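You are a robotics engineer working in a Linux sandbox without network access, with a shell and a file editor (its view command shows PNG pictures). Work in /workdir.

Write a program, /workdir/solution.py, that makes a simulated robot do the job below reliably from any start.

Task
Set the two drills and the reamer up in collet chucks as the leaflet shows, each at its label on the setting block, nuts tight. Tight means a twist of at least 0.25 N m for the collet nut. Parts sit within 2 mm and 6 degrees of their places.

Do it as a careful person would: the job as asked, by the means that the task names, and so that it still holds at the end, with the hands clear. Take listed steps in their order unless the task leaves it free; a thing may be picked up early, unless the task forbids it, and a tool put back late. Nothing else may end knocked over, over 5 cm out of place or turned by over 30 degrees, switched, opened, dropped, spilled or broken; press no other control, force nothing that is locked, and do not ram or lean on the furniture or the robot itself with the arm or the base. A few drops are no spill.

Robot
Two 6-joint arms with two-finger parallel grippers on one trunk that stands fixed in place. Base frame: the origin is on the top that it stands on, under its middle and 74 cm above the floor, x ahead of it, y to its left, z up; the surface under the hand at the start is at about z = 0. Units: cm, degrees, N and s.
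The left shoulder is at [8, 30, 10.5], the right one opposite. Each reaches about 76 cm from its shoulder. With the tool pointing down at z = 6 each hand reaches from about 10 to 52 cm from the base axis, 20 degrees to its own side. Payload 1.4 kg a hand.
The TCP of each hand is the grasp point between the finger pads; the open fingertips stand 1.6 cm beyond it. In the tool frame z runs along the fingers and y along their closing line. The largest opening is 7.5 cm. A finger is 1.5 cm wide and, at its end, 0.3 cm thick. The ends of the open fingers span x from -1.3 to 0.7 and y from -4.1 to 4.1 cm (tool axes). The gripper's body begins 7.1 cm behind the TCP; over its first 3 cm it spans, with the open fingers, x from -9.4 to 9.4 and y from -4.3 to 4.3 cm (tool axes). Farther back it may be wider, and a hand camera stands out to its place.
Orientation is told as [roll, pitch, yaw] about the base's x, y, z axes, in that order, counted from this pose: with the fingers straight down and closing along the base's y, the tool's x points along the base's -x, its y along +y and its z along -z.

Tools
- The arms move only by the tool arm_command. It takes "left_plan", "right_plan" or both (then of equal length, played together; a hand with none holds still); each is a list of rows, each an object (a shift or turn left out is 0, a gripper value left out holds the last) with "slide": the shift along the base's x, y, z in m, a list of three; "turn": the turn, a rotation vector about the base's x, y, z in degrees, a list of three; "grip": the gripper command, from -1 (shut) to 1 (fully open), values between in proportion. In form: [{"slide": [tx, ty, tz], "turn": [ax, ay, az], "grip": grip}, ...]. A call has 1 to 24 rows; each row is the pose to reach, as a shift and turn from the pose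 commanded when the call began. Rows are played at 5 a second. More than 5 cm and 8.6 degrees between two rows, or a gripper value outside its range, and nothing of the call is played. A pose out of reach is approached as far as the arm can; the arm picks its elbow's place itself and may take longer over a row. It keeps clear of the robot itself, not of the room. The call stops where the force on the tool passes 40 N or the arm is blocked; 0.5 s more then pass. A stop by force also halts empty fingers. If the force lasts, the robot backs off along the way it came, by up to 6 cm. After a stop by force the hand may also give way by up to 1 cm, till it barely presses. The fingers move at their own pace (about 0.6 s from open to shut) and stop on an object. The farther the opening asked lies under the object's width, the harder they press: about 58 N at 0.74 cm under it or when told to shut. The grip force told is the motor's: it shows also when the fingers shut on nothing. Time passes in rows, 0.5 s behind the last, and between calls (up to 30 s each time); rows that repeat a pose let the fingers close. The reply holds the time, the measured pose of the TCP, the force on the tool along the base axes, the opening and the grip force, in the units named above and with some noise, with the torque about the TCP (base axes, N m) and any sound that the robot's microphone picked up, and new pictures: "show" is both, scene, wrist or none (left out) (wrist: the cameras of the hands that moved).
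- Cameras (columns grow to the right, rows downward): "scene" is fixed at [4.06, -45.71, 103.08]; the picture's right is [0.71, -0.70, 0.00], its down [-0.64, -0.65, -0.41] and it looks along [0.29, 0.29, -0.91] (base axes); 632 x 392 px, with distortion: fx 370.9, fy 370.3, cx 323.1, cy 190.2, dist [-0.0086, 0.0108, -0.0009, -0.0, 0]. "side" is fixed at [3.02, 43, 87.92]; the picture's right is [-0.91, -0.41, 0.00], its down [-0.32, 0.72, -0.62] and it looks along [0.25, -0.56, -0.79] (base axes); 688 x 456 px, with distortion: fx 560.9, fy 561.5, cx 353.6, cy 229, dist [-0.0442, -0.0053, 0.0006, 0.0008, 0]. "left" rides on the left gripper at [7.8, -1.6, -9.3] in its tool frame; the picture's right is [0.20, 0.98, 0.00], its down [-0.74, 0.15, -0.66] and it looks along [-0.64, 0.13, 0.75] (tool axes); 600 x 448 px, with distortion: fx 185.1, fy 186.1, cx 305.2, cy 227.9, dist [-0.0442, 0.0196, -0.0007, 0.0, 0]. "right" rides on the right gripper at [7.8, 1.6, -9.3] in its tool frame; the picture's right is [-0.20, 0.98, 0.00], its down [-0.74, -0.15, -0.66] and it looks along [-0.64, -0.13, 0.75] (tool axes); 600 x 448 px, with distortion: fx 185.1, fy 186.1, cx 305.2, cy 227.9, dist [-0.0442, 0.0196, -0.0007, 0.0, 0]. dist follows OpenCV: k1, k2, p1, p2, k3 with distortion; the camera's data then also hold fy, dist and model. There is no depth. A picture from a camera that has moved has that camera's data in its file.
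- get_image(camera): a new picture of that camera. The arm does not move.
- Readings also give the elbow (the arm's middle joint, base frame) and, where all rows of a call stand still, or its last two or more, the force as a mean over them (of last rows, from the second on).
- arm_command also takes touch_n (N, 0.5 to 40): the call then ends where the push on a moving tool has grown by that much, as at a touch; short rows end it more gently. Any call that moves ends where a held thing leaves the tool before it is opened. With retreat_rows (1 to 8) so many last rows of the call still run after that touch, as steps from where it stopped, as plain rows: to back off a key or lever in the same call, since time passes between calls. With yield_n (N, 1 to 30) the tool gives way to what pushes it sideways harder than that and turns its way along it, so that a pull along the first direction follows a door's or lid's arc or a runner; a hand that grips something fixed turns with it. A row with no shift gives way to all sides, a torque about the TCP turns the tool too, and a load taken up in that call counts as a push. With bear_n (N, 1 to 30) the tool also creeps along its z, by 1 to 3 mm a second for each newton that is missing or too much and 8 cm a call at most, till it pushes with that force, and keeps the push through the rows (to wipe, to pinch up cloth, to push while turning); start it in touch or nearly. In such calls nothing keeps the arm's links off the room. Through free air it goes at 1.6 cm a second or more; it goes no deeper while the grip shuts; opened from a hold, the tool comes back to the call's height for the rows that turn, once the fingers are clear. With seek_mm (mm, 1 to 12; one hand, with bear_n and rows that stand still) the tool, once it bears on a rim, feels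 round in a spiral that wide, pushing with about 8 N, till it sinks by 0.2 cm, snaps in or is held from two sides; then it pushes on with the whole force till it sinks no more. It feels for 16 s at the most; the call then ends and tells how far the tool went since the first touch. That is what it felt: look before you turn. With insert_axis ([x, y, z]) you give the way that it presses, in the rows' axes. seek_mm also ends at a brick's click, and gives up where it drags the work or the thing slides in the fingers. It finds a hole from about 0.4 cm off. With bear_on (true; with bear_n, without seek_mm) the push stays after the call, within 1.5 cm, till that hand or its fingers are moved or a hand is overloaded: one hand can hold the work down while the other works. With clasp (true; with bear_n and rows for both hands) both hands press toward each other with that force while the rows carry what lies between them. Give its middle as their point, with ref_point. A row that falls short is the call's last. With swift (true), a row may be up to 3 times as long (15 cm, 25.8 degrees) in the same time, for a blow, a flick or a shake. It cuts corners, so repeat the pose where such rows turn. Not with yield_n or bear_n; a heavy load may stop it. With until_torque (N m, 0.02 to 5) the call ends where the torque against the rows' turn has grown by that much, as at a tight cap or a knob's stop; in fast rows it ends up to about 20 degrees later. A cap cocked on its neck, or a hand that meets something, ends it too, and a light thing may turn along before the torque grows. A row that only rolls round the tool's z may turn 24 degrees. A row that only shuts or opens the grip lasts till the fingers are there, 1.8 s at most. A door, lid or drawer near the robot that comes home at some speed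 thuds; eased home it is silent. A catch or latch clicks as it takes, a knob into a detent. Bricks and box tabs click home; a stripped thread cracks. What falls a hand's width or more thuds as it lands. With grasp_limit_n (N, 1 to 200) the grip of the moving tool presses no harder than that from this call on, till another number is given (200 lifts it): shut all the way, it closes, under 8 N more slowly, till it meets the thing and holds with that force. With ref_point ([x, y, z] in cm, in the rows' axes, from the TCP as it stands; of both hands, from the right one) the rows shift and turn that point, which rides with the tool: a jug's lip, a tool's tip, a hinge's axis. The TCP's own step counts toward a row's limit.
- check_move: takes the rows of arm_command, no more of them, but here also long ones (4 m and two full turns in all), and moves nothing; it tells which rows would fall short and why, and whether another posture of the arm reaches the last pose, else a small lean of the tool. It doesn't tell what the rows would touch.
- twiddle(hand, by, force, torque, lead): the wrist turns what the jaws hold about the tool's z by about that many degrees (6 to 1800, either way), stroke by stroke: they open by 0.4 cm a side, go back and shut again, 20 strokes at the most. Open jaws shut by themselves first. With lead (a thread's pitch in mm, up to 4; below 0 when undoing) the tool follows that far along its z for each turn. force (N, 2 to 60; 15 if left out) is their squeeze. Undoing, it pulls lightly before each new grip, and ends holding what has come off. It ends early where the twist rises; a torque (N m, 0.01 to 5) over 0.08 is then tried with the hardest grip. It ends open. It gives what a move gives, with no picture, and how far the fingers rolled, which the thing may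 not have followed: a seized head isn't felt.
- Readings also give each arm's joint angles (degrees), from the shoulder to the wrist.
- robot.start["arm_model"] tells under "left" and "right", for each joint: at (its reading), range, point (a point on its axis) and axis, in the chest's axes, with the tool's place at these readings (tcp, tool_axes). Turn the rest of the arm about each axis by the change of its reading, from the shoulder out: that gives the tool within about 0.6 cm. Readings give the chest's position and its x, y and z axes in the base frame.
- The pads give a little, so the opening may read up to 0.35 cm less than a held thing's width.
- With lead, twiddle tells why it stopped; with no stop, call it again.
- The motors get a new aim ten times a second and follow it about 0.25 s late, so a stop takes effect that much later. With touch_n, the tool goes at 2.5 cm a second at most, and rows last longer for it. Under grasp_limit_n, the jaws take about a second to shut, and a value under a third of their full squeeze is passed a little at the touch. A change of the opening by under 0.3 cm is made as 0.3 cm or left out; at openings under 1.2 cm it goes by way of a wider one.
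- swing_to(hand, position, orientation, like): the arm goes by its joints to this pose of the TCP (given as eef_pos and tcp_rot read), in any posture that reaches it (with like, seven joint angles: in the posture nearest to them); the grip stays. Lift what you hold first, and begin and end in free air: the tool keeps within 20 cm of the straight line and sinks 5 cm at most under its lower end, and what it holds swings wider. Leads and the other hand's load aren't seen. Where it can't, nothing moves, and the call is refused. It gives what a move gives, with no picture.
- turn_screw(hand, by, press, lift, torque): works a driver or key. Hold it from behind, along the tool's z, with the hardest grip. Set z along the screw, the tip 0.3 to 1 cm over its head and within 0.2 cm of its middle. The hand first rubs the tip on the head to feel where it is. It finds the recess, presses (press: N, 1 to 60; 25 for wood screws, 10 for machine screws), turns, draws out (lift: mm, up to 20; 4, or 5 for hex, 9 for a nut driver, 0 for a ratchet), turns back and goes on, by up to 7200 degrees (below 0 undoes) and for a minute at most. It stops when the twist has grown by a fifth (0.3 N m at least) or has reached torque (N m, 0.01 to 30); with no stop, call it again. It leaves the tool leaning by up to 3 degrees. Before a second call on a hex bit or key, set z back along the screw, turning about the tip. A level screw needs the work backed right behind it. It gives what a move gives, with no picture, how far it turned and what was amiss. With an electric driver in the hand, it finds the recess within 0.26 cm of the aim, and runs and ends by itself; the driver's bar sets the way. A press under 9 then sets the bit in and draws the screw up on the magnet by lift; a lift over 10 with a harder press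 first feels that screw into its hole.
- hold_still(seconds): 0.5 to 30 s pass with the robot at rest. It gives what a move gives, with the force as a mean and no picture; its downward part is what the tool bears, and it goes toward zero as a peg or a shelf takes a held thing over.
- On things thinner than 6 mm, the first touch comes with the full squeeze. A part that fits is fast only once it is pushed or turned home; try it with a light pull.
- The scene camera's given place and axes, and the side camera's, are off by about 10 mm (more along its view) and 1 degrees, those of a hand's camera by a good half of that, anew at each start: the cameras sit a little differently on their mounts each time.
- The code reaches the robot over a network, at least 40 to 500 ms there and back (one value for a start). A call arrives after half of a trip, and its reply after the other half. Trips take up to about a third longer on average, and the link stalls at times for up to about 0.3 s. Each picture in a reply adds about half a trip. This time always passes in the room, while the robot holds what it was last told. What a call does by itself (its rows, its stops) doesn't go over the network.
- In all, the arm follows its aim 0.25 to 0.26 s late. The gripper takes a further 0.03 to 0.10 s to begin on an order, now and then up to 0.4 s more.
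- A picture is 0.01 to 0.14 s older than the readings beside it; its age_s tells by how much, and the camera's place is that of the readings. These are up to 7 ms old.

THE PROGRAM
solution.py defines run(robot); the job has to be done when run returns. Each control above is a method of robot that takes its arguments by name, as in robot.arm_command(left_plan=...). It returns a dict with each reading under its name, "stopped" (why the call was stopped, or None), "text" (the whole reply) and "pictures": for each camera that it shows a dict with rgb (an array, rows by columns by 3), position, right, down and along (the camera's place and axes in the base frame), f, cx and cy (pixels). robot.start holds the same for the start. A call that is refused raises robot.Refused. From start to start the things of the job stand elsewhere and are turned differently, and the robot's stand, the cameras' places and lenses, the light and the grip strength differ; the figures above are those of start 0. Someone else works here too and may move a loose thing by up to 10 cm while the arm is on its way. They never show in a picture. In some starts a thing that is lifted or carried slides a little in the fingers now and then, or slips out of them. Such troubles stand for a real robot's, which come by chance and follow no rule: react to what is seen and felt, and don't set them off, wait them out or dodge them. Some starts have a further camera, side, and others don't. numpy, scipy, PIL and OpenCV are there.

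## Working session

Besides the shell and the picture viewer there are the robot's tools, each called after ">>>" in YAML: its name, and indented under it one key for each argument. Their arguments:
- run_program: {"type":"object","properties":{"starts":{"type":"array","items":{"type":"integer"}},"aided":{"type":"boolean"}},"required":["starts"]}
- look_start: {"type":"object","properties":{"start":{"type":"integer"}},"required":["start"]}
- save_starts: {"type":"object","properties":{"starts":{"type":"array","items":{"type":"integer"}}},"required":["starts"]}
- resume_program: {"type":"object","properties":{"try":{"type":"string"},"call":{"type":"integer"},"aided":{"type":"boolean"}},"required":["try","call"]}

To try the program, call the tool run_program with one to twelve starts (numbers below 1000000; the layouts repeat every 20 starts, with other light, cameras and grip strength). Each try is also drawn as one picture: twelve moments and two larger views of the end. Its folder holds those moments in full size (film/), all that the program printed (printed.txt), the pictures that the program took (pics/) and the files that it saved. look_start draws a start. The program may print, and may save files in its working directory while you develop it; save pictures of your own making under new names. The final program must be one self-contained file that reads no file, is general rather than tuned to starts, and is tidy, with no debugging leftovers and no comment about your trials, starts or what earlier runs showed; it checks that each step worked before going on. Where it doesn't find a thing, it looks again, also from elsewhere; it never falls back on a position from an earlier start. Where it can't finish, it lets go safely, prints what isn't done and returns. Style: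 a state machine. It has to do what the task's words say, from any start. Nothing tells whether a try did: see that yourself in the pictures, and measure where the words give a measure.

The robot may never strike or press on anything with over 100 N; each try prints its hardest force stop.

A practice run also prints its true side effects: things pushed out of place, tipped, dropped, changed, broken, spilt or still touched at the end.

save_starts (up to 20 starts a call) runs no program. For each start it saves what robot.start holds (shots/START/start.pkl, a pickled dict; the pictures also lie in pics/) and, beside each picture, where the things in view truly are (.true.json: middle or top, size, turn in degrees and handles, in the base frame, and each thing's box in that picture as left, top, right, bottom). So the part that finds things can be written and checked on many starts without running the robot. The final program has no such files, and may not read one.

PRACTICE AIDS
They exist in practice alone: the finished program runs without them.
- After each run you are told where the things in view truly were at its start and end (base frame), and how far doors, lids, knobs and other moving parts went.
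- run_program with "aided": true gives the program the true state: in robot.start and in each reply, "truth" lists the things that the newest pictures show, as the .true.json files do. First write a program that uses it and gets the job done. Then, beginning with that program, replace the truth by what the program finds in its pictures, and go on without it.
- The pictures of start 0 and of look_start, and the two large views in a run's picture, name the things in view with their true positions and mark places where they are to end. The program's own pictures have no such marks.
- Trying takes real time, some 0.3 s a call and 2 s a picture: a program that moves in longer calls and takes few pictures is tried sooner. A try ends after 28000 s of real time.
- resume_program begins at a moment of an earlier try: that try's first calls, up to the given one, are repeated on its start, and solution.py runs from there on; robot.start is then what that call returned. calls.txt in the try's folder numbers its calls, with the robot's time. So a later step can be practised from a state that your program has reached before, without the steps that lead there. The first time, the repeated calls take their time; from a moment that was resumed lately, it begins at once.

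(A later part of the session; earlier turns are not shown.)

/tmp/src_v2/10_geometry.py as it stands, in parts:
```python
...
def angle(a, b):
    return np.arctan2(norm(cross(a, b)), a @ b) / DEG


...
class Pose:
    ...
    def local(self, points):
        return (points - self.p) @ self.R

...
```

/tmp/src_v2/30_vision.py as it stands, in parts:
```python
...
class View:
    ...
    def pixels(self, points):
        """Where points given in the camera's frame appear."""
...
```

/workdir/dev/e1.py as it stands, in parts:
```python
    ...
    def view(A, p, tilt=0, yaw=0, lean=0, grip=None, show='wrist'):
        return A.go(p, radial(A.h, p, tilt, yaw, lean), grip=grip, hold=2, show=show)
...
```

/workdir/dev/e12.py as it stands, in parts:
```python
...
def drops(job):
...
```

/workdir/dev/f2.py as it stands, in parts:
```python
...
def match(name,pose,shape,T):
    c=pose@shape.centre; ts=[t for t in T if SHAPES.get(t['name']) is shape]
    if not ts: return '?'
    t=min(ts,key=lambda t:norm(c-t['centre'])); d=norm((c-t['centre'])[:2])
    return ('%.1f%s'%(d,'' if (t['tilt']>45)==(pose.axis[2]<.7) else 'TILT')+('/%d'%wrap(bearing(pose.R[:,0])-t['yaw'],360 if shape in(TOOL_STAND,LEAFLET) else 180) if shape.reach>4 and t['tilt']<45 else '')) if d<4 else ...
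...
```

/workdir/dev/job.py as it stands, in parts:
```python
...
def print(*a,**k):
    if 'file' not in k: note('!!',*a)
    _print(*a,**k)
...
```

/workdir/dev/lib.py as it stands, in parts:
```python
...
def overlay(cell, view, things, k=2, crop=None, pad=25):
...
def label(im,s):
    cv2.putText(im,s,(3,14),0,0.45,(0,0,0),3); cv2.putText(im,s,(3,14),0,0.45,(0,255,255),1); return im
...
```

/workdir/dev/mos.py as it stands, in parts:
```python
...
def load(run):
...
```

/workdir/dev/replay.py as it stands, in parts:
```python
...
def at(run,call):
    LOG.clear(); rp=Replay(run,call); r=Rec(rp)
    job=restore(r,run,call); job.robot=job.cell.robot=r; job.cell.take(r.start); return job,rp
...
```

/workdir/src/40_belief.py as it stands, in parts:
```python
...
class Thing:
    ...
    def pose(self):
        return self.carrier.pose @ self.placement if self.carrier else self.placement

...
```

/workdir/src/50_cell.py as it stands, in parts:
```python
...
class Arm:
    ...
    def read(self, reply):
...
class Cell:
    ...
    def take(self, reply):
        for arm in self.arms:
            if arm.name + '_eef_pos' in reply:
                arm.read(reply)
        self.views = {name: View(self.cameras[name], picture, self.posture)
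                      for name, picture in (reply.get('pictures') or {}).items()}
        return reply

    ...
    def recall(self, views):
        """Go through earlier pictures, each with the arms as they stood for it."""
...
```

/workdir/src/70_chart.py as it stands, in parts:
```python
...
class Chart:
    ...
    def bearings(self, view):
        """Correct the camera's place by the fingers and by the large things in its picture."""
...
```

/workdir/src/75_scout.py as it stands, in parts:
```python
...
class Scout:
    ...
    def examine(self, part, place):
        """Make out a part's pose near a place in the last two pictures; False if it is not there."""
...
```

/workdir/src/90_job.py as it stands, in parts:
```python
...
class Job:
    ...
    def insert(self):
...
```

```bash
cd /workdir; for s in 3 6 12 14 18 19; do echo "--- $s"; grep -E "DROP|SEEN|examine|!!|no plan" runs/018_start$s/notes.txt | sed -e 's/  */ /g' | cut -c1-170; done
```

```text
--- 3
[13] examine nut [ 15.35 -13.55 1.18] True nut [ 15.35 -13.79 1.17] yaw -0.0 tilt 0.1 true-est [0.15 0.09 0.13] yaw 109.0 tilt 0
[20] examine nut [10.55 0.1 1.18] True nut [10.53 0.22 1.18] yaw -0.0 tilt 0.0 true-est [ 0.07 -0.02 0.12] yaw -1.0 tilt 0
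[26] examine chuck [25.55 2.92 2.3 ] True chuck [25.14 2.89 2.08] yaw -97.1 tilt 91.7 true-est [-0.14 0.11 0.02] yaw -96.0 tilt 90
[40] DROP 9 nut from [ 31.76 -11.19 17.5 ] f 0.78 ([32.2, 0.4, 1.3], 68.0, 0)
[44] SEEN 9 nut [32.2, 0.4, 1.3] 68.0 0
[44] examine nut [32.2 0.4 1.3] True nut [32.04 0.31 1.17] yaw -0.0 tilt 0.0 true-est [0.16 0.09 0.13] yaw 68.0 tilt 0
[56] DROP 6 spot drill from [ 43.62 -47.44 20.99] f 0.44 ([39.5, -43.4, 0.6], 58.0, 90)
[59] SEEN 6 spot drill [39.5, -43.4, 0.6] 58.0 90
[59] examine spot drill [ 39.5 -43.4 0.6] True spot drill [ 39.4 -43.61 0.61] yaw 57.8 tilt 89.2 true-est [ 0.1 0.21 -0.01] yaw 58.0 tilt 90
[70] DROP 4 small collet from [ 26.82 -49.76 10.16] f 0.48 ([30.7, -61.4, 1.1], 92.0, 81)
[73] SEEN 4 small collet [30.7, -61.4, 1.1] 92.0 81
[73] examine small collet [ 30.7 -61.4 1.1] True small collet [ 30.29 -61.56 1.16] yaw 7.9 tilt 80.6 true-est [ 0.41 0.16 -0.06] yaw 92.0 tilt 81
[84] DROP 7 twist drill from [ 41.45 -40.85 14.32] f 0.5 ([38.2, -33.7, 0.4], -156.0, 90)
[87] SEEN 7 twist drill [38.2, -33.7, 0.4] -156.0 90
[87] examine twist drill [ 38.2 -33.7 0.4] True twist drill [ 38.11 -33.93 0.42] yaw 23.9 tilt 89.7 true-est [ 0.09 0.23 -0.02] yaw -156.0 tilt 90
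[98] DROP 10 nut from [ 26.19 -18.48 12.81] f 0.64 ([16.0, -18.8, 1.3], 69.0, 180)
[103] SEEN 10 nut [16.0, -18.8, 1.3] 69.0 180
[103] examine nut [ 16. -18.8 1.3] True nut [ 15.93 -18.91 1.78] yaw -163.8 tilt 157.5 true-est [ 0.07 0.11 -0.48] yaw 69.0 tilt 180
[116] DROP 8 reamer from [ 41.52 -55.55 12.03] f 0.13 ([44.7, -50.6, 3.9], -28.0, 90)
[119] SEEN 8 reamer [44.7, -50.6, 3.9] -28.0 90
[119] examine reamer [ 44.7 -50.6 3.9] False reamer [ 44.19 -50.64 4.16] yaw 147.7 tilt 90.9 true-est [ 0.51 0.04 -0.26] yaw -28.0 tilt 90
[131] DROP 3 large collet from [ 28.99 -46.47 9.41] f 0.47 ([36.2, -44.5, 1.8], -152.0, 180)
[134] SEEN 3 large collet [36.2, -44.5, 1.8] -152.0 180
[134] examine large collet [ 36.2 -44.5 1.8] False large collet [ 36.27 -44.15 2.18] yaw -39.1 tilt 125.2 true-est [-0.07 -0.35 -0.38] yaw -152.0 tilt 180
[141] !! the hand does not get to the nut
[153] DROP 5 medium collet from [ 28.76 -39.55 12.37] f 0.58 ([31.0, -39.5, 5.9], 148.0, 81)
[156] SEEN 5 medium collet [31.0, -39.5, 5.9] 148.0 81
[156] examine medium collet [ 31. -39.5 5.9] False medium collet [ 32.59 -41.58 2.25] yaw -86.9 tilt 78.6 true-est [-1.59 2.08 3.65] yaw 148.0 tilt 81
[168] DROP 0 chuck from [35.69 -5.48 15.01] f 0.71 ([35.3, -5.7, 9.1], 122.0, 0)
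[171] SEEN 0 chuck [35.3, -5.7, 9.1] 122.0 0
[171] examine chuck [35.3 -5.7 9.1] True chuck [35.24 -5.78 8.95] yaw 122.1 tilt 0.6 true-est [0.06 0.08 0.15] yaw 122.0 tilt 0
--- 6
[13] examine nut [14.45 -4.25 1.18] True nut [14.45 -4.14 1.17] yaw -0.0 tilt 0.0 true-est [0.25 0.14 0.13] yaw -156.0 tilt 0
[17] examine nut [16.25 19.75 1.18] True nut [16.13 19.61 1.18] yaw 0.0 tilt 0.1 true-est [0.17 0.09 0.12] yaw 11.0 tilt 0
[28] DROP 9 nut from [19.59 -5.46 7.24] f 0.25 ([19.8, -5.5, 1.3], -170.0, 0)
[34] SEEN 9 nut [19.8, -5.5, 1.3] -170.0 0
[34] examine nut [19.8 -5.5 1.3] True nut [19.52 -5.68 1.23] yaw -0.0 tilt 179.3 true-est [0.28 0.18 0.07] yaw -170.0 tilt 0
[47] DROP 6 spot drill from [ 42.05 -46.37 20.21] f 0.45 ([35.1, -48.5, 0.6], 157.0, 90)
[50] SEEN 6 spot drill [35.1, -48.5, 0.6] 157.0 90
[50] examine spot drill [ 35.1 -48.5 0.6] True spot drill [ 35.14 -48.56 0.64] yaw 155.0 tilt 89.7 true-est [-0.04 0.06 -0.04] yaw 157.0 tilt 90
[61] DROP 4 small collet from [ 22.59 -61.42 8.85] f 0.23 ([29.9, -80.2, 1.1], -21.0, 81)
[64] SEEN 4 small collet [29.9, -80.2, 1.1] -21.0 81
[64] examine small collet [ 29.9 -80.2 1.1] True small collet [ 29.17 -81.06 1.13] yaw -20.7 tilt 81.2 true-est [ 0.73 0.86 -0.03] yaw -21.0 tilt 81
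[75] DROP 7 twist drill from [ 35.6 -31.32 16.8 ] f 0.84 ([35.5, -30.9, 5.3], -102.0, 0)
[78] SEEN 7 twist drill [35.5, -30.9, 5.3] -102.0 0
[78] examine twist drill [ 35.5 -30.9 5.3] False twist drill [ 34.31 -31.07 6.9 ] yaw 155.4 tilt 148.3 true-est [ 1.19 0.17 -1.6 ] yaw -102.0 tilt 0
[90] DROP 10 nut from [ 31.85 -23.28 16.54] f 0.8 ([15.8, -24.8, 1.3], -138.0, 0)
[97] SEEN 10 nut [15.8, -24.8, 1.3] -138.0 0
[97] examine nut [ 15.8 -24.8 1.3] True nut [ 15.36 -25.04 1.17] yaw 0.0 tilt 0.1 true-est [0.44 0.24 0.13] yaw -138.0 tilt 0
[108] DROP 8 reamer from [ 38.98 -45.12 14.61] f 0.45 ([38.7, -44.3, 6.9], -107.0, 0)
[111] SEEN 8 reamer [38.7, -44.3, 6.9] -107.0 0
[111] examine reamer [ 38.7 -44.3 6.9] False reamer [ 39.36 -47.71 4.29] yaw 17.9 tilt 92.8 true-est [-0.66 3.41 2.61] yaw -107.0 tilt 0
[122] DROP 3 large collet from [ 36.91 -37.64 11.32] f 0.64 ([52.1, -34.3, 1.1], -94.0, 81)
[125] SEEN 3 large collet [52.1, -34.3, 1.1] -94.0 81
[125] examine large collet [ 52.1 -34.3 1.1] True large collet [ 51.78 -34.54 1.12] yaw -79.1 tilt 80.5 true-est [ 0.32 0.24 -0.02] yaw -94.0 tilt 81
[137] DROP 11 nut from [37.64 -8.51 17.64] f 0.51 ([37.6, -9.0, 1.3], -33.0, 0)
[140] SEEN 11 nut [37.6, -9.0, 1.3] -33.0 0
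[140] examine nut [37.6 -9. 1.3] True nut [37.27 -9.17 1.17] yaw -0.0 tilt 0.0 true-est [0.33 0.17 0.13] yaw -33.0 tilt 0
[151] DROP 5 medium collet from [ 23.82 -34.25 9.59] f 0.35 ([19.2, -27.4, 1.1], -100.0, 81)
[156] SEEN 5 medium collet [19.2, -27.4, 1.1] -100.0 81
[156] examine medium collet [ 19.2 -27.4 1.1] True medium collet [ 18.85 -27.52 1.13] yaw 54.5 tilt 82.9 true-est [ 0.35 0.12 -0.03] yaw -100.0 tilt 81
[170] DROP 0 chuck from [ 35.51 -15.54 12.67] f 0.77 ([53.6, -17.4, 2.1], 158.0, 90)
[177] SEEN 0 chuck [53.6, -17.4, 2.1] 158.0 90
[177] examine chuck [ 53.6 -17.4 2.1] True chuck [ 53.38 -17.63 2.08] yaw 157.4 tilt 90.7 true-est [0.22 0.23 0.02] yaw 158.0 tilt 90
--- 12
[21] DROP 9 nut from [29.76 -1.94 15.7 ] f 0.78 ([31.8, 48.1, 2.1], 89.0, 90)
[25] SEEN 9 nut [31.8, 48.1, 2.1] 89.0 90
[25] examine nut [31.8 48.1 2.1] True nut [31.77 48.08 2.08] yaw 89.3 tilt 90.9 true-est [0.03 0.02 0.02] yaw 89.0 tilt 90
[37] DROP 6 spot drill from [ 44.13 -28.28 13.25] f 0.43 ([44.2, -27.9, 5.3], -29.0, 0)
[40] SEEN 6 spot drill [44.2, -27.9, 5.3] -29.0 0
[40] examine spot drill [ 44.2 -27.9 5.3] True spot drill [ 47.97 -27.85 5.38] yaw -170.5 tilt 136.3 true-est [-3.77 -0.05 -0.08] yaw -29.0 tilt 0
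[51] DROP 4 small collet from [ 33.11 -22.08 16.7 ] f 0.81 ([30.2, -20.5, 6.6], 164.0, 180)
[56] SEEN 4 small collet [30.2, -20.5, 6.6] 164.0 180
[56] examine small collet [ 30.2 -20.5 6.6] False small collet [ 30.96 -21.53 6.7 ] yaw 0.0 tilt 176.2 true-est [-0.76 1.03 -0.1 ] yaw 164.0 tilt 180
[69] DROP 7 twist drill from [ 37.37 -31.47 11.04] f 0.22 ([35.2, -24.3, 0.4], -4.0, 90)
[72] SEEN 7 twist drill [35.2, -24.3, 0.4] -4.0 90
[72] examine twist drill [ 35.2 -24.3 0.4] True twist drill [ 33.9 -23.16 0.45] yaw -0.2 tilt 88.7 true-est [ 1.3 -1.14 -0.05] yaw -4.0 tilt 90
[84] DROP 10 nut from [20.57 -3.79 7.46] f 0.25 ([20.6, -3.7, 1.3], 114.0, 0)
[89] SEEN 10 nut [20.6, -3.7, 1.3] 114.0 0
[89] examine nut [20.6 -3.7 1.3] True nut [20.61 -3.86 1.18] yaw -0.0 tilt 0.0 true-est [-0.01 0.16 0.12] yaw 114.0 tilt 0
[101] DROP 8 reamer from [ 33.34 -28.31 16.7 ] f 0.86 ([22.1, -28.5, 3.1], -105.0, 121)
[105] SEEN 8 reamer [22.1, -28.5, 3.1] -105.0 121
[105] examine reamer [ 22.1 -28.5 3.1] True reamer [ 22.07 -28.63 3.17] yaw 3.3 tilt 60.3 true-est [ 0.03 0.13 -0.07] yaw -105.0 tilt 121
[107] !! the large collet is not where it was
[119] DROP 11 nut from [ 32.18 -24.79 20.11] f 0.99 ([22.6, -21.5, 2.1], 122.0, 90)
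[124] SEEN 11 nut [22.6, -21.5, 2.1] 122.0 90
[124] examine nut [ 22.6 -21.5 2.1] True nut [ 22.52 -21.6 2.05] yaw 120.2 tilt 91.8 true-est [0.08 0.1 0.05] yaw 122.0 tilt 90
[137] DROP 5 medium collet from [ 26.02 -37.53 8.4 ] f 0.48 ([10.5, -41.2, 1.1], 132.0, 81)
[140] SEEN 5 medium collet [10.5, -41.2, 1.1] 132.0 81
[140] examine medium collet [ 10.5 -41.2 1.1] True medium collet [ 10.32 -41.34 1.29] yaw -50.2 tilt 81.6 true-est [ 0.18 0.14 -0.19] yaw 132.0 tilt 81
[152] DROP 0 chuck from [35.41 -3.62 15.46] f 0.8 ([61.3, -0.1, 2.4], 161.0, 90)
[158] SEEN 0 chuck [61.3, -0.1, 2.4] 161.0 90
[158] examine chuck [61.3 -0.1 2.4] True chuck [61.36 -0.02 2.23] yaw -19.3 tilt 89.6 true-est [-0.06 -0.08 0.17] yaw 161.0 tilt 90
--- 14
[11] examine nut [22.7 33.4 1.18] True nut [22.69 33.13 1.18] yaw -0.0 tilt 0.1 true-est [-0.29 0.57 0.12] yaw -160.0 tilt 0
[15] examine nut [7.4 7.3 1.18] True nut [7.35 7.59 1.46] yaw 114.7 tilt 174.8 true-est [-0.05 0.31 -0.16] yaw -157.0 tilt 0
[18] !! the nut is not where it was
[30] DROP 6 spot drill from [ 41.9 -16.99 14.09] f 0.58 ([41.2, -20.7, 0.6], -58.0, 90)
[33] SEEN 6 spot drill [41.2, -20.7, 0.6] -58.0 90
[33] examine spot drill [ 41.2 -20.7 0.6] True spot drill [ 41.74 -21.22 0.46] yaw 121.2 tilt 90.8 true-est [-0.54 0.52 0.14] yaw -58.0 tilt 90
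[44] DROP 4 small collet from [ 29.4 -32.91 10.05] f 0.44 ([26.5, -39.4, 1.1], 62.0, 81)
[47] SEEN 4 small collet [26.5, -39.4, 1.1] 62.0 81
[47] examine small collet [ 26.5 -39.4 1.1] True small collet [ 26.38 -40.02 1.12] yaw 73.8 tilt 81.8 true-est [ 0.12 0.62 -0.02] yaw 62.0 tilt 81
[58] DROP 7 twist drill from [ 36.81 -19.04 13.28] f 0.46 ([41.9, -15.9, 0.4], 97.0, 90)
[63] SEEN 7 twist drill [41.9, -15.9, 0.4] 97.0 90
[63] examine twist drill [ 41.9 -15.9 0.4] True twist drill [ 41.09 -16.62 0.39] yaw 96.6 tilt 90.8 true-est [0.81 0.72 0.01] yaw 97.0 tilt 90
[74] DROP 10 nut from [34.26 -2.48 19.91] f 0.88 ([33.7, -2.6, 6.8], 106.0, 0)
[83] SEEN 10 nut [33.7, -2.6, 6.8] 106.0 0
[83] examine nut [33.7 -2.6 6.8] True nut [33.88 -3.26 6.63] yaw 0.0 tilt 1.8 true-est [-0.18 0.66 0.17] yaw 106.0 tilt 0
[94] DROP 8 reamer from [ 34.58 -20.9 15.5 ] f 0.82 ([45.9, -20.8, 1.3], 56.0, 99)
[97] SEEN 8 reamer [45.9, -20.8, 1.3] 56.0 99
[97] examine reamer [ 45.9 -20.8 1.3] True reamer [ 46.07 -21.62 1.18] yaw 58.5 tilt 99.2 true-est [-0.17 0.82 0.12] yaw 56.0 tilt 99
[108] DROP 3 large collet from [ 37.01 -16.04 12.24] f 0.67 ([36.7, -13.3, 1.1], -170.0, 81)
[114] SEEN 3 large collet [36.7, -13.3, 1.1] -170.0 81
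[114] examine large collet [ 36.7 -13.3 1.1] True large collet [ 36.62 -13.9 1.07] yaw -172.8 tilt 81.6 true-est [0.08 0.6 0.03] yaw -170.0 tilt 81
[114] no plan nut
[127] DROP 5 medium collet from [ 22.85 -27.44 8.03] f 0.32 ([23.4, -20.5, 1.8], -32.0, 180)
[132] SEEN 5 medium collet [23.4, -20.5, 1.8] -32.0 180
[132] examine medium collet [ 23.4 -20.5 1.8] False medium collet [ 23.11 -20.89 1.85] yaw -139.7 tilt 172.2 true-est [ 0.29 0.39 -0.05] yaw -32.0 tilt 180
[143] DROP 0 chuck from [40.25 7.75 14.43] f 0.4 ([40.6, 7.6, 5.1], -105.0, 0)
[146] SEEN 0 chuck [40.6, 7.6, 5.1] -105.0 0
[146] examine chuck [40.6 7.6 5.1] True chuck [40.67 7.14 5.1 ] yaw 74.5 tilt 0.1 true-est [-0.07 0.46 0. ] yaw -105.0 tilt 0
--- 18
[12] examine medium collet [ 16.55 -26.9 1.85] True medium collet [ 16.49 -26.82 1.75] yaw -0.0 tilt 0.1 true-est [-0.29 -0.18 0.05] yaw -14.0 tilt 0
[23] DROP 9 nut from [31.52 20.18 11.77] f 0.34 ([31.8, 19.5, 1.3], 7.0, 0)
[26] SEEN 9 nut [31.8, 19.5, 1.3] 7.0 0
[26] examine nut [31.8 19.5 1.3] True nut [31.88 19.5 1.78] yaw 30.0 tilt 139.1 true-est [-0.08 -0. -0.48] yaw 7.0 tilt 0
[38] DROP 6 spot drill from [ 45.6 -27.44 13.78] f 0.48 ([50.1, -27.0, 0.6], -83.0, 90)
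[41] SEEN 6 spot drill [50.1, -27.0, 0.6] -83.0 90
[41] examine spot drill [ 50.1 -27. 0.6] True spot drill [ 50.32 -26.64 0.71] yaw 98.1 tilt 90.0 true-est [-0.22 -0.36 -0.11] yaw -83.0 tilt 90
[52] DROP 4 small collet from [ 35.36 -25.96 12.07] f 0.84 ([35.8, -26.2, 1.8], 73.0, 0)
[55] SEEN 4 small collet [35.8, -26.2, 1.8] 73.0 0
[55] examine small collet [ 35.8 -26.2 1.8] False small collet [ 36.33 -26.18 1.82] yaw 1.5 tilt 12.7 true-est [-0.53 -0.02 -0.02] yaw 73.0 tilt 0
[66] DROP 7 twist drill from [ 40.1 -30.17 12.15] f 0.34 ([42.9, -23.5, 0.4], -160.0, 90)
[69] SEEN 7 twist drill [42.9, -23.5, 0.4] -160.0 90
[69] examine twist drill [ 42.9 -23.5 0.4] True twist drill [ 43.14 -23.25 0.37] yaw 19.9 tilt 89.6 true-est [-0.24 -0.25 0.03] yaw -160.0 tilt 90
[80] DROP 10 nut from [22.8 7.6 6.52] f 0.19 ([23.0, 7.5, 1.3], 99.0, 0)
[85] SEEN 10 nut [23.0, 7.5, 1.3] 99.0 0
[85] examine nut [23. 7.5 1.3] True nut [22.97 7.63 1.18] yaw -0.0 tilt 0.0 true-est [ 0.03 -0.13 0.12] yaw 99.0 tilt 0
[98] DROP 8 reamer from [ 43.19 -39.56 11.21] f 0.22 ([37.1, -28.0, 0.5], 174.0, 90)
[101] SEEN 8 reamer [37.1, -28.0, 0.5] 174.0 90
[101] examine reamer [ 37.1 -28. 0.5] True reamer [ 33.78 -24.77 5.92] yaw 0.6 tilt 91.0 true-est [ 3.32 -3.23 -5.42] yaw 174.0 tilt 90
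[113] DROP 3 large collet from [ 33.86 -32.12 10.34] f 0.65 ([48.1, -28.9, 1.1], -55.0, 81)
[116] SEEN 3 large collet [48.1, -28.9, 1.1] -55.0 81
[116] examine large collet [ 48.1 -28.9 1.1] True large collet [ 48.27 -28.45 1.21] yaw -84.8 tilt 81.0 true-est [-0.17 -0.45 -0.11] yaw -55.0 tilt 81
[127] DROP 11 nut from [ 22.46 -13.37 10.35] f 0.43 ([22.5, -13.9, 1.3], -42.0, 0)
[134] SEEN 11 nut [22.5, -13.9, 1.3] -42.0 0
[134] examine nut [ 22.5 -13.9 1.3] True nut [ 22.77 -13.66 1.73] yaw 80.7 tilt 157.8 true-est [-0.27 -0.24 -0.43] yaw -42.0 tilt 0
[145] DROP 5 medium collet from [ 28.89 -26.44 12.31] f 0.99 ([30.1, -26.3, 5.9], 103.0, 112)
[148] SEEN 5 medium collet [30.1, -26.3, 5.9] 103.0 112
[148] examine medium collet [ 30.1 -26.3 5.9] False medium collet [ 27.3 -24.3 6.63] yaw 60.0 tilt 81.5 true-est [ 2.8 -2. -0.73] yaw 103.0 tilt 112
[160] DROP 0 chuck from [51.76 17.84 14.99] f 0.22 ([46.8, 27.3, 2.1], 87.0, 90)
[163] SEEN 0 chuck [46.8, 27.3, 2.1] 87.0 90
[163] examine chuck [46.8 27.3 2.1] True chuck [47.25 27.4 2.03] yaw -92.6 tilt 91.4 true-est [-0.45 -0.1 0.07] yaw 87.0 tilt 90
--- 19
[14] examine nut [17.45 24.55 1.18] True nut [17.3 24.49 1.17] yaw -0.0 tilt 0.1 true-est [-0.2 0.21 0.13] yaw -53.0 tilt 0
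[27] DROP 9 nut from [29.68 9.9 12.23] f 0.41 ([35.6, 21.3, 1.3], -150.0, 180)
[34] SEEN 9 nut [35.6, 21.3, 1.3] -150.0 180
[34] examine nut [35.6 21.3 1.3] True nut [35.61 21.04 1.53] yaw -153.5 tilt 124.5 true-est [-0.01 0.26 -0.23] yaw -150.0 tilt 180
[46] DROP 6 spot drill from [ 47.03 -37.66 20.53] f 0.43 ([43.8, -30.1, 0.6], -86.0, 90)
[49] SEEN 6 spot drill [43.8, -30.1, 0.6] -86.0 90
[49] examine spot drill [ 43.8 -30.1 0.6] True spot drill [ 43.81 -30.66 0.55] yaw 93.2 tilt 90.3 true-est [-0.01 0.56 0.05] yaw -86.0 tilt 90
[60] DROP 4 small collet from [ 20.5 -45.05 5.67] f 0.2 ([20.9, -42.4, 1.1], -41.0, 81)
[63] SEEN 4 small collet [20.9, -42.4, 1.1] -41.0 81
[63] examine small collet [ 20.9 -42.4 1.1] True small collet [ 20.63 -42.72 1.13] yaw 138.3 tilt 80.1 true-est [ 0.27 0.32 -0.03] yaw -41.0 tilt 81
[74] DROP 7 twist drill from [ 39.46 -25.47 14.94] f 0.63 ([39.1, -25.2, 5.3], -59.0, 0)
[77] SEEN 7 twist drill [39.1, -25.2, 5.3] -59.0 0
[77] examine twist drill [ 39.1 -25.2 5.3] False twist drill [ 41.15 -28.33 1.42] yaw 39.1 tilt 102.7 true-est [-2.05 3.13 3.88] yaw -59.0 tilt 0
[88] DROP 10 nut from [ 26.26 -11.71 12.78] f 0.6 ([8.8, -9.7, 1.3], -56.0, 180)
[93] SEEN 10 nut [8.8, -9.7, 1.3] -56.0 180
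[93] examine nut [ 8.8 -9.7 1.3] True nut [ 8.81 -10.05 1.18] yaw 0.0 tilt 0.1 true-est [-0.01 0.35 0.12] yaw -56.0 tilt 180
[106] DROP 8 reamer from [ 43.06 -37.94 13.61] f 0.42 ([40.6, -32.0, 0.5], 63.0, 90)
[109] SEEN 8 reamer [40.6, -32.0, 0.5] 63.0 90
[109] examine reamer [ 40.6 -32. 0.5] True reamer [ 40.28 -32.43 0.58] yaw 62.6 tilt 90.3 true-est [ 0.32 0.43 -0.08] yaw 63.0 tilt 90
[120] DROP 3 large collet from [ 42.18 -32.72 11.67] f 0.46 ([50.6, -28.8, 1.1], 86.0, 81)
[123] SEEN 3 large collet [50.6, -28.8, 1.1] 86.0 81
[123] examine large collet [ 50.6 -28.8 1.1] True large collet [ 50.36 -29.17 1.12] yaw -125.5 tilt 81.7 true-est [ 0.24 0.37 -0.02] yaw 86.0 tilt 81
[135] DROP 11 nut from [37.24 -1.57 16.57] f 0.52 ([34.5, -1.5, 2.1], 23.0, 90)
[140] SEEN 11 nut [34.5, -1.5, 2.1] 23.0 90
[140] examine nut [34.5 -1.5 2.1] True nut [34.4 -1.83 2.03] yaw 22.9 tilt 90.4 true-est [0.1 0.33 0.07] yaw 23.0 tilt 90
[151] DROP 5 medium collet from [ 27.65 -27.95 13.52] f 0.68 ([24.1, -27.0, 1.1], -92.0, 81)
[156] SEEN 5 medium collet [24.1, -27.0, 1.1] -92.0 81
[156] examine medium collet [ 24.1 -27. 1.1] True medium collet [ 23.85 -27.32 1.09] yaw -94.2 tilt 79.0 true-est [0.25 0.32 0.01] yaw -92.0 tilt 81
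[167] DROP 0 chuck from [30.96 -9.49 13.75] f 0.99 ([11.9, -10.4, 2.4], 43.0, 70)
[174] SEEN 0 chuck [11.9, -10.4, 2.4] 43.0 70
[174] examine chuck [ 11.9 -10.4 2.4] True chuck [ 11.47 -10.77 3.09] yaw -113.1 tilt 80.4 true-est [ 0.43 0.37 -0.69] yaw 43.0 tilt 70
```

```bash
cd /workdir; cat dev/mos.py; ls runs/018_start3/pics | head -30; ls runs/018_start3/ck; python3 - <<'E'
import sys; sys.path.insert(0,'dev')
from mos import load
L=load('018_start3')
print([t for t in L[73][2]['truth']][:4])
E
```

```text
import sys,pickle,cv2,numpy as np,glob
class Lazy(dict):
    def __init__(s,p,f): dict.__init__(s,p); s.f=f
    def __missing__(s,k):
        if k=='rgb': return cv2.imread(s.f)[:,:,::-1].copy()
        raise KeyError(k)
def load(run):
    d=(glob.glob(f'/workdir/runs/{run}') or glob.glob(f'/workdir/runs/{run}*'))[0]
    L=pickle.load(open(glob.glob(d+'/**/log.pkl',recursive=True)[0],'rb'))
    files={c:sorted(glob.glob(d+'/pics/*_%s.png'%c),key=lambda f:int(f.split('/')[-1].split('_')[0])) for c in ('left','right','scene','side')}
    for n,k,o in L[::-1]:
        for c,p in list((o.get('pictures') or {}).items()):
            if 'png' in p: p['rgb']=cv2.imdecode(p.pop('png'),1)
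            elif files[c]: o['pictures'][c]=Lazy(p,files[c].pop())
    return L
def pics(log):
    return {(i,c):p for i,(n,k,o) in enumerate(log) for c,p in (o.get('pictures') or {}).items()}
def sheet(ims,cols,out):
    h=max(i.shape[0] for i in ims); w=max(i.shape[1] for i in ims)
    ims=[cv2.copyMakeBorder(i,0,h-i.shape[0],0,w-i.shape[1],0) for i in ims]
    while len(ims)%cols: ims.append(ims[0]*0)
    cv2.imwrite(out,np.vstack([np.hstack(ims[i:i+cols]) for i in range(0,len(ims),cols)]))
if __name__=='__main__':
    P=pics(load(sys.argv[1])); cols=int(sys.argv[2]); k=float(sys.argv[3]); ims=[]
    for a in sys.argv[4:]:
        f=a.split(':'); i=int(f[0].rstrip('lrsd')); cam={'l':'left','r':'right','s':'scene','d':'side'}.get(f[0][-1])
        p=[v for (j,c),v in P.items() if j==i and (cam is None or c==cam)][0]
        im=p['rgb'][:,:,::-1].copy()
        if len(f)>1: x0,y0,x1,y1=map(int,f[1].split(',')); im=im[y0:y1,x0:x1]
        kk=float(f[2]) if len(f)>2 else k
        im=cv2.resize(im,None,fx=kk,fy=kk,interpolation=cv2.INTER_CUBIC if kk>1 else cv2.INTER_AREA); cv2.putText(im,f[0],(3,18),0,0.6,(0,255,255),2); ims.append(im)
    sheet(ims,cols,'/workdir/v/o.png')
000_left.json
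000_left.png
000_right.json
000_right.png
000_scene.json
000_scene.png
000_side.json
000_side.png
001_right.json
001_right.png
002_right.json
002_right.png
004_right.json
004_right.png
007_left.json
007_left.png
008_left.json
008_left.png
009_left.json
009_left.png
013_scene.json
013_scene.png
014_right.json
014_right.png
020_left.json
020_left.png
026_right.json
026_right.png
030_left.json
030_left.png
103.pkl
117.pkl
119.pkl
132.pkl
134.pkl
154.pkl
156.pkl
169.pkl
171.pkl
41.pkl
44.pkl
57.pkl
59.pkl
71.pkl
73.pkl
85.pkl
87.pkl
99.pkl
[{'name': 'collet chuck', 'centre': [32.3, 18.6, 4.5], 'size': [5.0, 4.2, 9.0], 'yaw': 149.0, 'tilt': 0, 'foot_top_z': [0.0, 9.0]}, {'name': 'large collet', 'centre': [20.4, -56.0, 1.8], 'size': [2.6, 2.6, 3.5], 'yaw': -40.0, 'tilt': 0, 'foot_top_z': [0.0, 3.5]}, {'name': 'spot drill', 'centre': [39.5, -43.4, 0.6], 'size': [1.2, 1.2, 10.5], 'yaw': 58.0, 'tilt': 90, 'foot_top_z': [-0.2, 1.4]}, {'name': 'collet chuck', 'centre': [25.0, 3.0, 2.1], 'size': [5.0, 4.2, 9.0], 'yaw': -96.0, 'tilt': 90, 'foot_top_z': [0.0, 4.2]}]
```

```bash
cd /workdir; cat > dev/drops.py <<'E'
exec(open('/workdir/dev/replay.py').read())
import re
def cases():
    out=[]
    for s in (3,6,12,14,18,19):
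        run='018_start%d'%s
        for l in open('/workdir/runs/%s/notes.txt'%run):
            m=re.match(r'\[(\d+)\] DROP (\d+) .* from \[(.*?)\]',l)
            if m: d=int(m[1]); frm=np.array(m[3].split(),float)
            m=re.match(r'\[(\d+)\] SEEN (\d+) (.*) \[(.*)\] (\S+) (\S+)',l)
            if m: out.append(dict(run=run,drop=d,frm=frm,call=int(m[1]),i=int(m[2]),name=m[3],c=np.array(eval(m[4])),yaw=float(m[5]),tilt=float(m[6])))
    return out
def case_views(c,first=None,upto=None):
    """job at the SEEN checkpoint with scout.views rebuilt from the log"""
    job,rp=at(c['run'],upto or c['call']); L=rp.L; cell=job.cell; views=[]
    now=cell.posture
    for i in range(c['drop']-1,(upto or c['call'])+1):
        o=L[i][2]
        if o.get('pictures'):
            j=i
            while 'left_eef_pos' not in L[j][2]: j-=1
            cell.take(dict(L[j][2],pictures=None)); cell.take(dict(o)); v=list(cell.views.values())[0]
            job.chart.bearings(v); views.append(v)
    job.scout.views=views
    return job
def crop(job,view,point,r,n=150):
    p=view.camera.pose.local(point); uv=view.pixels(p); h=int(r*view.focal[0]/p[2])
    im=np.clip(view.image*1.3,0,255).astype(np.uint8)[:,:,::-1]
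    x,y=uv.astype(int)
    im=cv2.copyMakeBorder(im,400,400,400,400,0)[y+400-h:y+400+h,x+400-h:x+400+h]
    return cv2.resize(im,(n,n),interpolation=cv2.INTER_CUBIC)
E
cat > dev/d1.py <<'E'
exec(open('/workdir/dev/drops.py').read())
ims=[]
for n,c in enumerate(cases()):
    if sys.argv[1] in c['name'] or (sys.argv[1]=='drill' and c['name']=='reamer'):
        job=case_views(c)
        for v in job.cell.recall(job.scout.views[-2:]):
            ims.append(label(crop(job,v,c['c'],float(sys.argv[2]),int(sys.argv[3])),'%d %s t%d'%(n,c['name'][:5],c['tilt'])))
out(ims,int(sys.argv[4]))
E
time python3 dev/d1.py nut 3.2 170 8
```

```text
real	0m6.323s
user	0m6.105s
sys	0m0.140s
```

View /workdir/v/o.png

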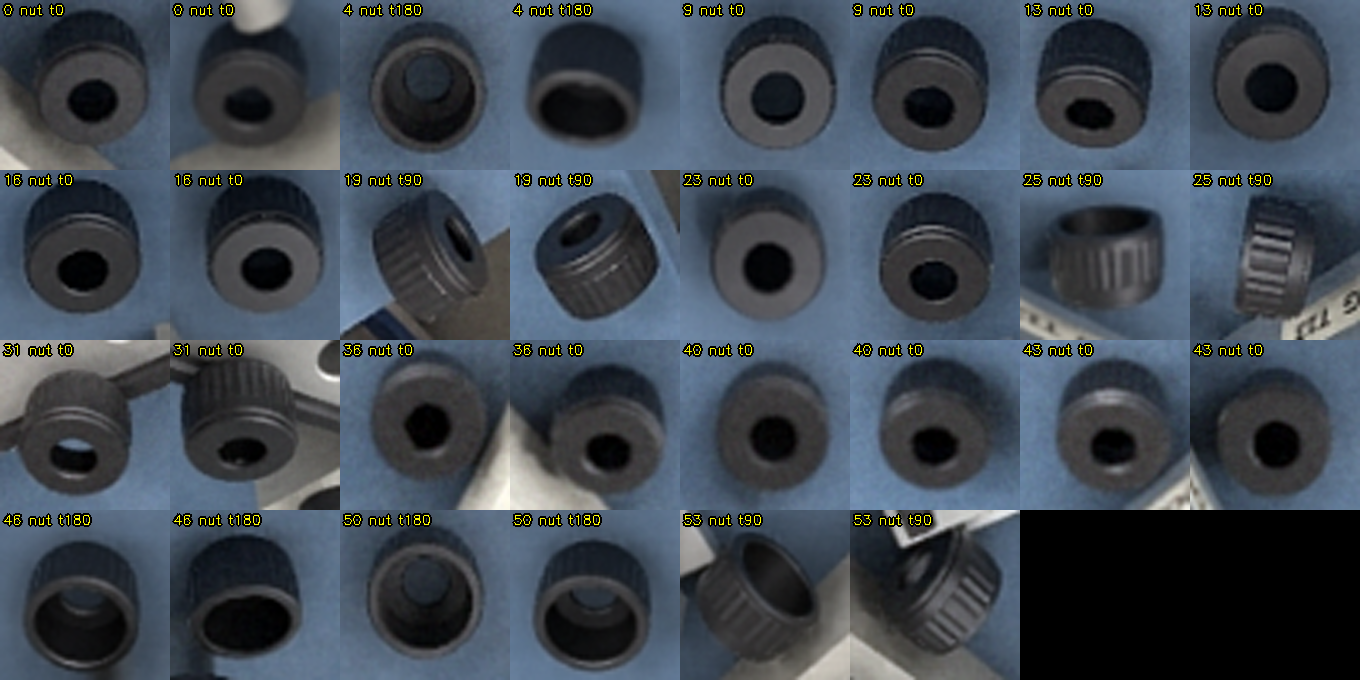

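```bash
cd /workdir; python3 dev/d1.py collet 3.0 170 8; cp v/o.png v/a.png; python3 dev/d1.py drill 6.5 250 6
```

```text
(no output)
```

View /workdir/v/a.png

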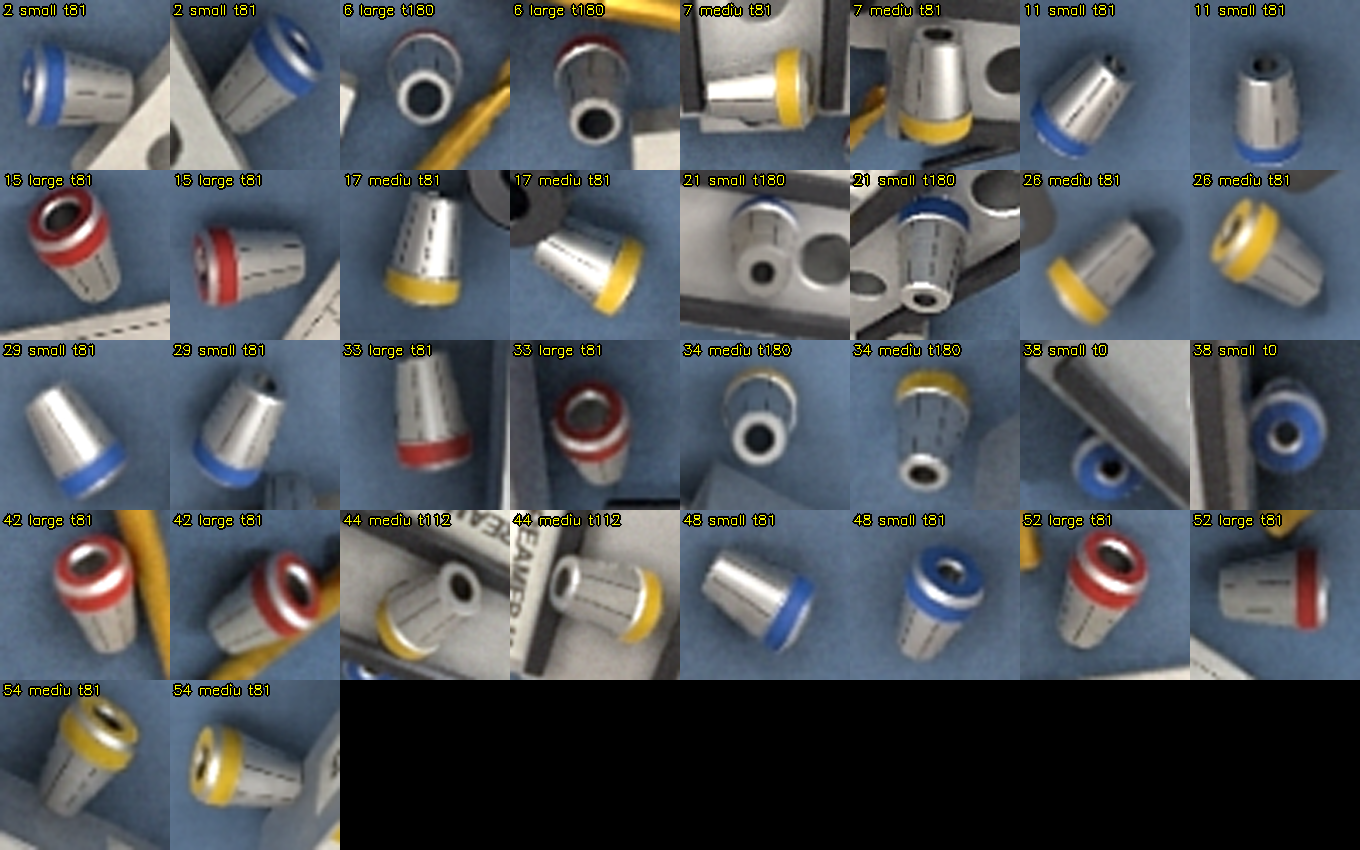

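View /workdir/v/o.png

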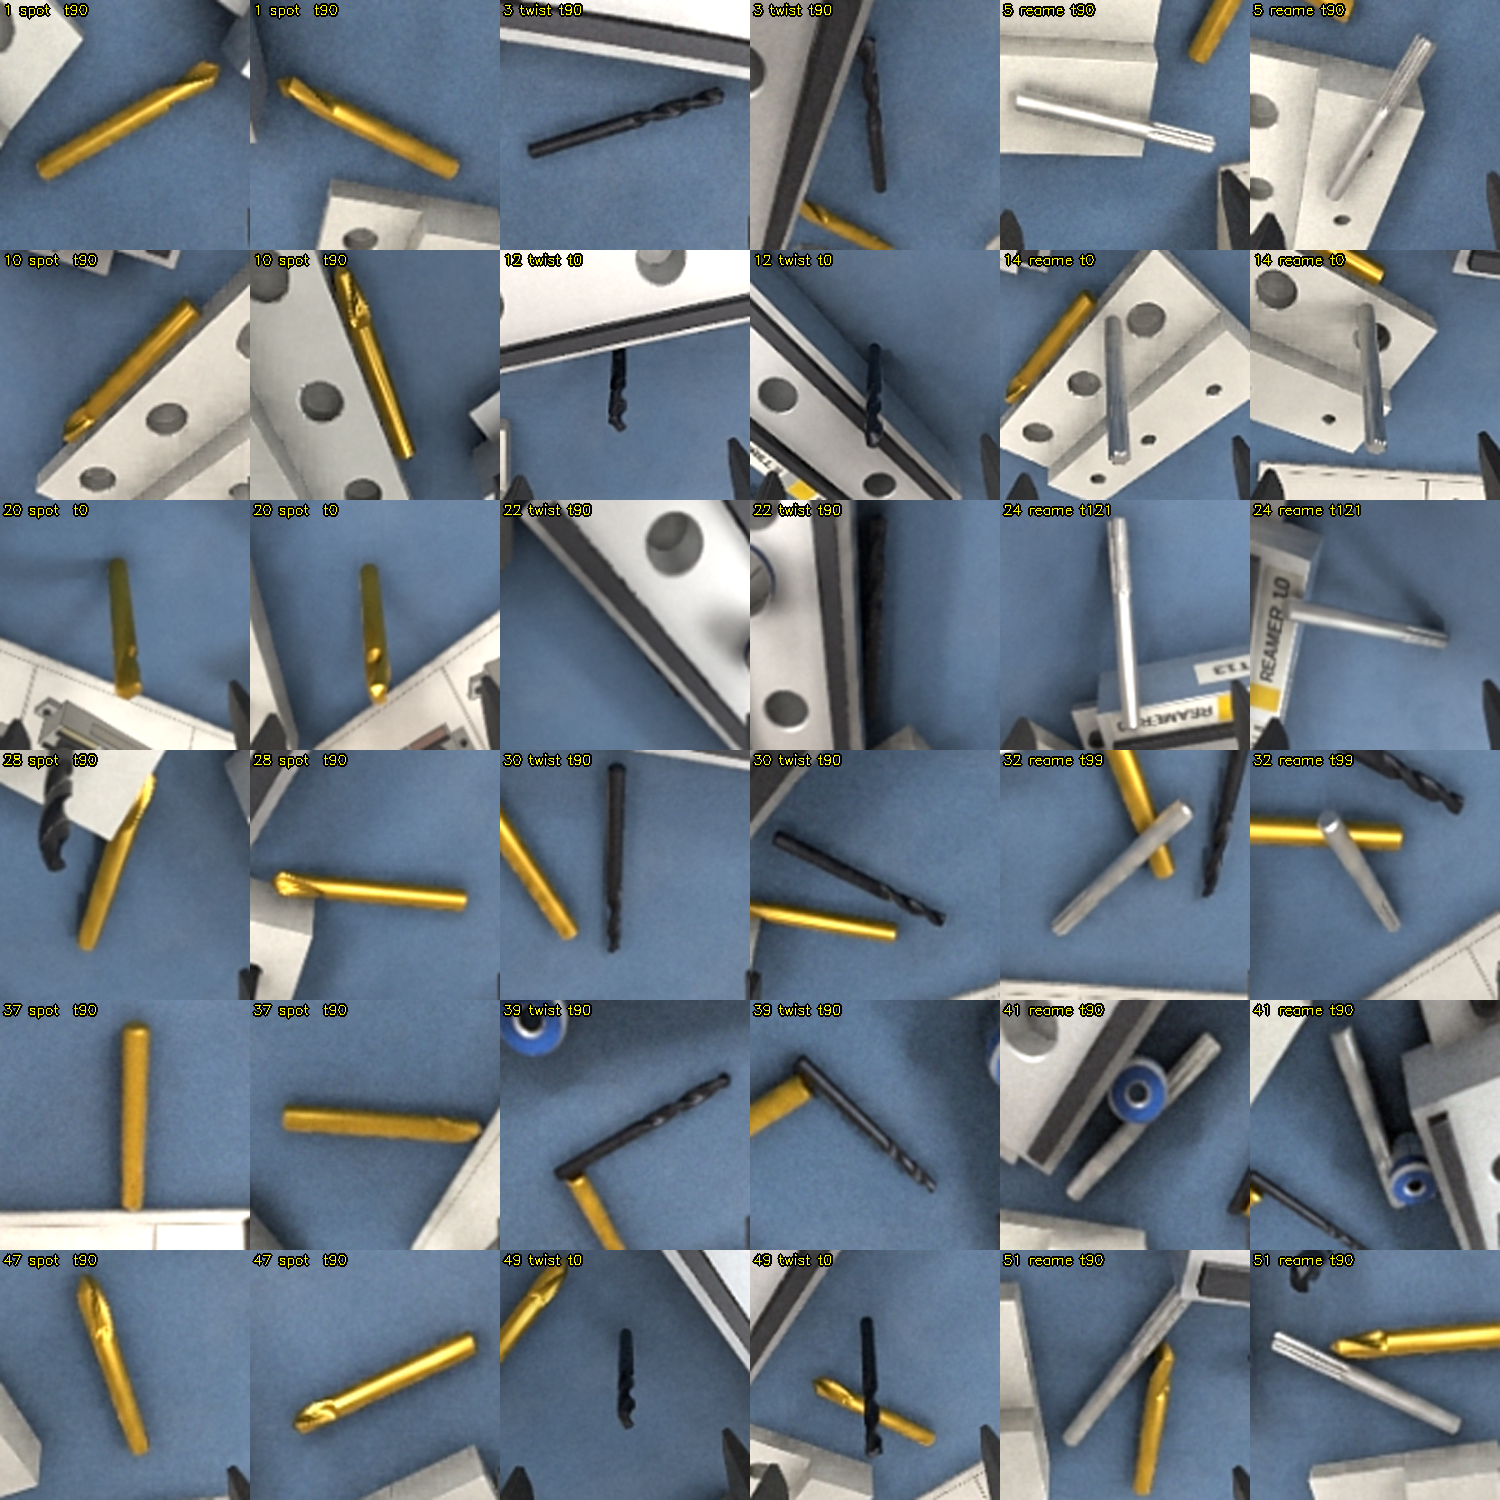

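```bash
cd /workdir; cat > dev/d2.py <<'E'
exec(open('/workdir/dev/drops.py').read())
ims=[]
for n,c in enumerate(cases()):
    if sys.argv[1] in c['name'] or (sys.argv[1]=='drill' and c['name']=='reamer'):
        job=case_views(c); part=job.chart.parts[c['i']]; t=time.process_time()
        job.chart.forget=lambda p:None
        ok=job.scout.examine(part,c['c'])
        print(n,c['name'],c['tilt'],ok,'tilt %.0f'%angle(part.pose.axis,Z),part.centre-c['c'],'%.1fs'%(time.process_time()-t),flush=True)
        for v in job.cell.recall(job.scout.views[-2:]):
            ims.append(label(overlay(job.cell,v,[part],170,part,12),'%d %s t%d'%(n,c['name'][:5],c['tilt'])))
out(ims,8)
E
time python3 dev/d2.py collet
```

```text
2 small collet 81.0 True tilt 81 [-0.4  -0.16  0.06] 1.2s
6 large collet 180.0 False tilt 146 [-0.    0.21  0.32] 1.2s
7 medium collet 81.0 False tilt 79 [ 1.58 -2.08 -3.65] 1.2s
11 small collet 81.0 True tilt 81 [-0.73 -0.86  0.03] 0.4s
15 large collet 81.0 True tilt 81 [-0.32 -0.24  0.02] 1.2s
17 medium collet 81.0 True tilt 83 [-0.36 -0.11  0.03] 1.3s
21 small collet 180.0 False tilt 81 [ 2.1  -2.18 -1.25] 1.3s
26 medium collet 81.0 True tilt 82 [-0.17 -0.13  0.2 ] 1.3s
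29 small collet 81.0 True tilt 82 [-0.15 -0.61  0.02] 1.2s
33 large collet 81.0 True tilt 82 [-0.06 -0.61 -0.03] 1.3s
34 medium collet 180.0 False tilt 175 [-0.24 -0.35  0.05] 1.2s
38 small collet 0.0 True tilt 4 [0.21 0.19 0.03] 1.3s
42 large collet 81.0 True tilt 81 [0.17 0.44 0.11] 1.2s
44 medium collet 112.0 False tilt 82 [-2.8   2.    0.73] 1.2s
48 small collet 81.0 True tilt 80 [-0.27 -0.32  0.03] 1.2s
52 large collet 81.0 True tilt 82 [-0.26 -0.39  0.03] 1.2s
54 medium collet 81.0 True tilt 79 [-0.25 -0.31 -0.01] 1.2s
real	0m26.707s
user	0m26.416s
sys	0m0.300s
```

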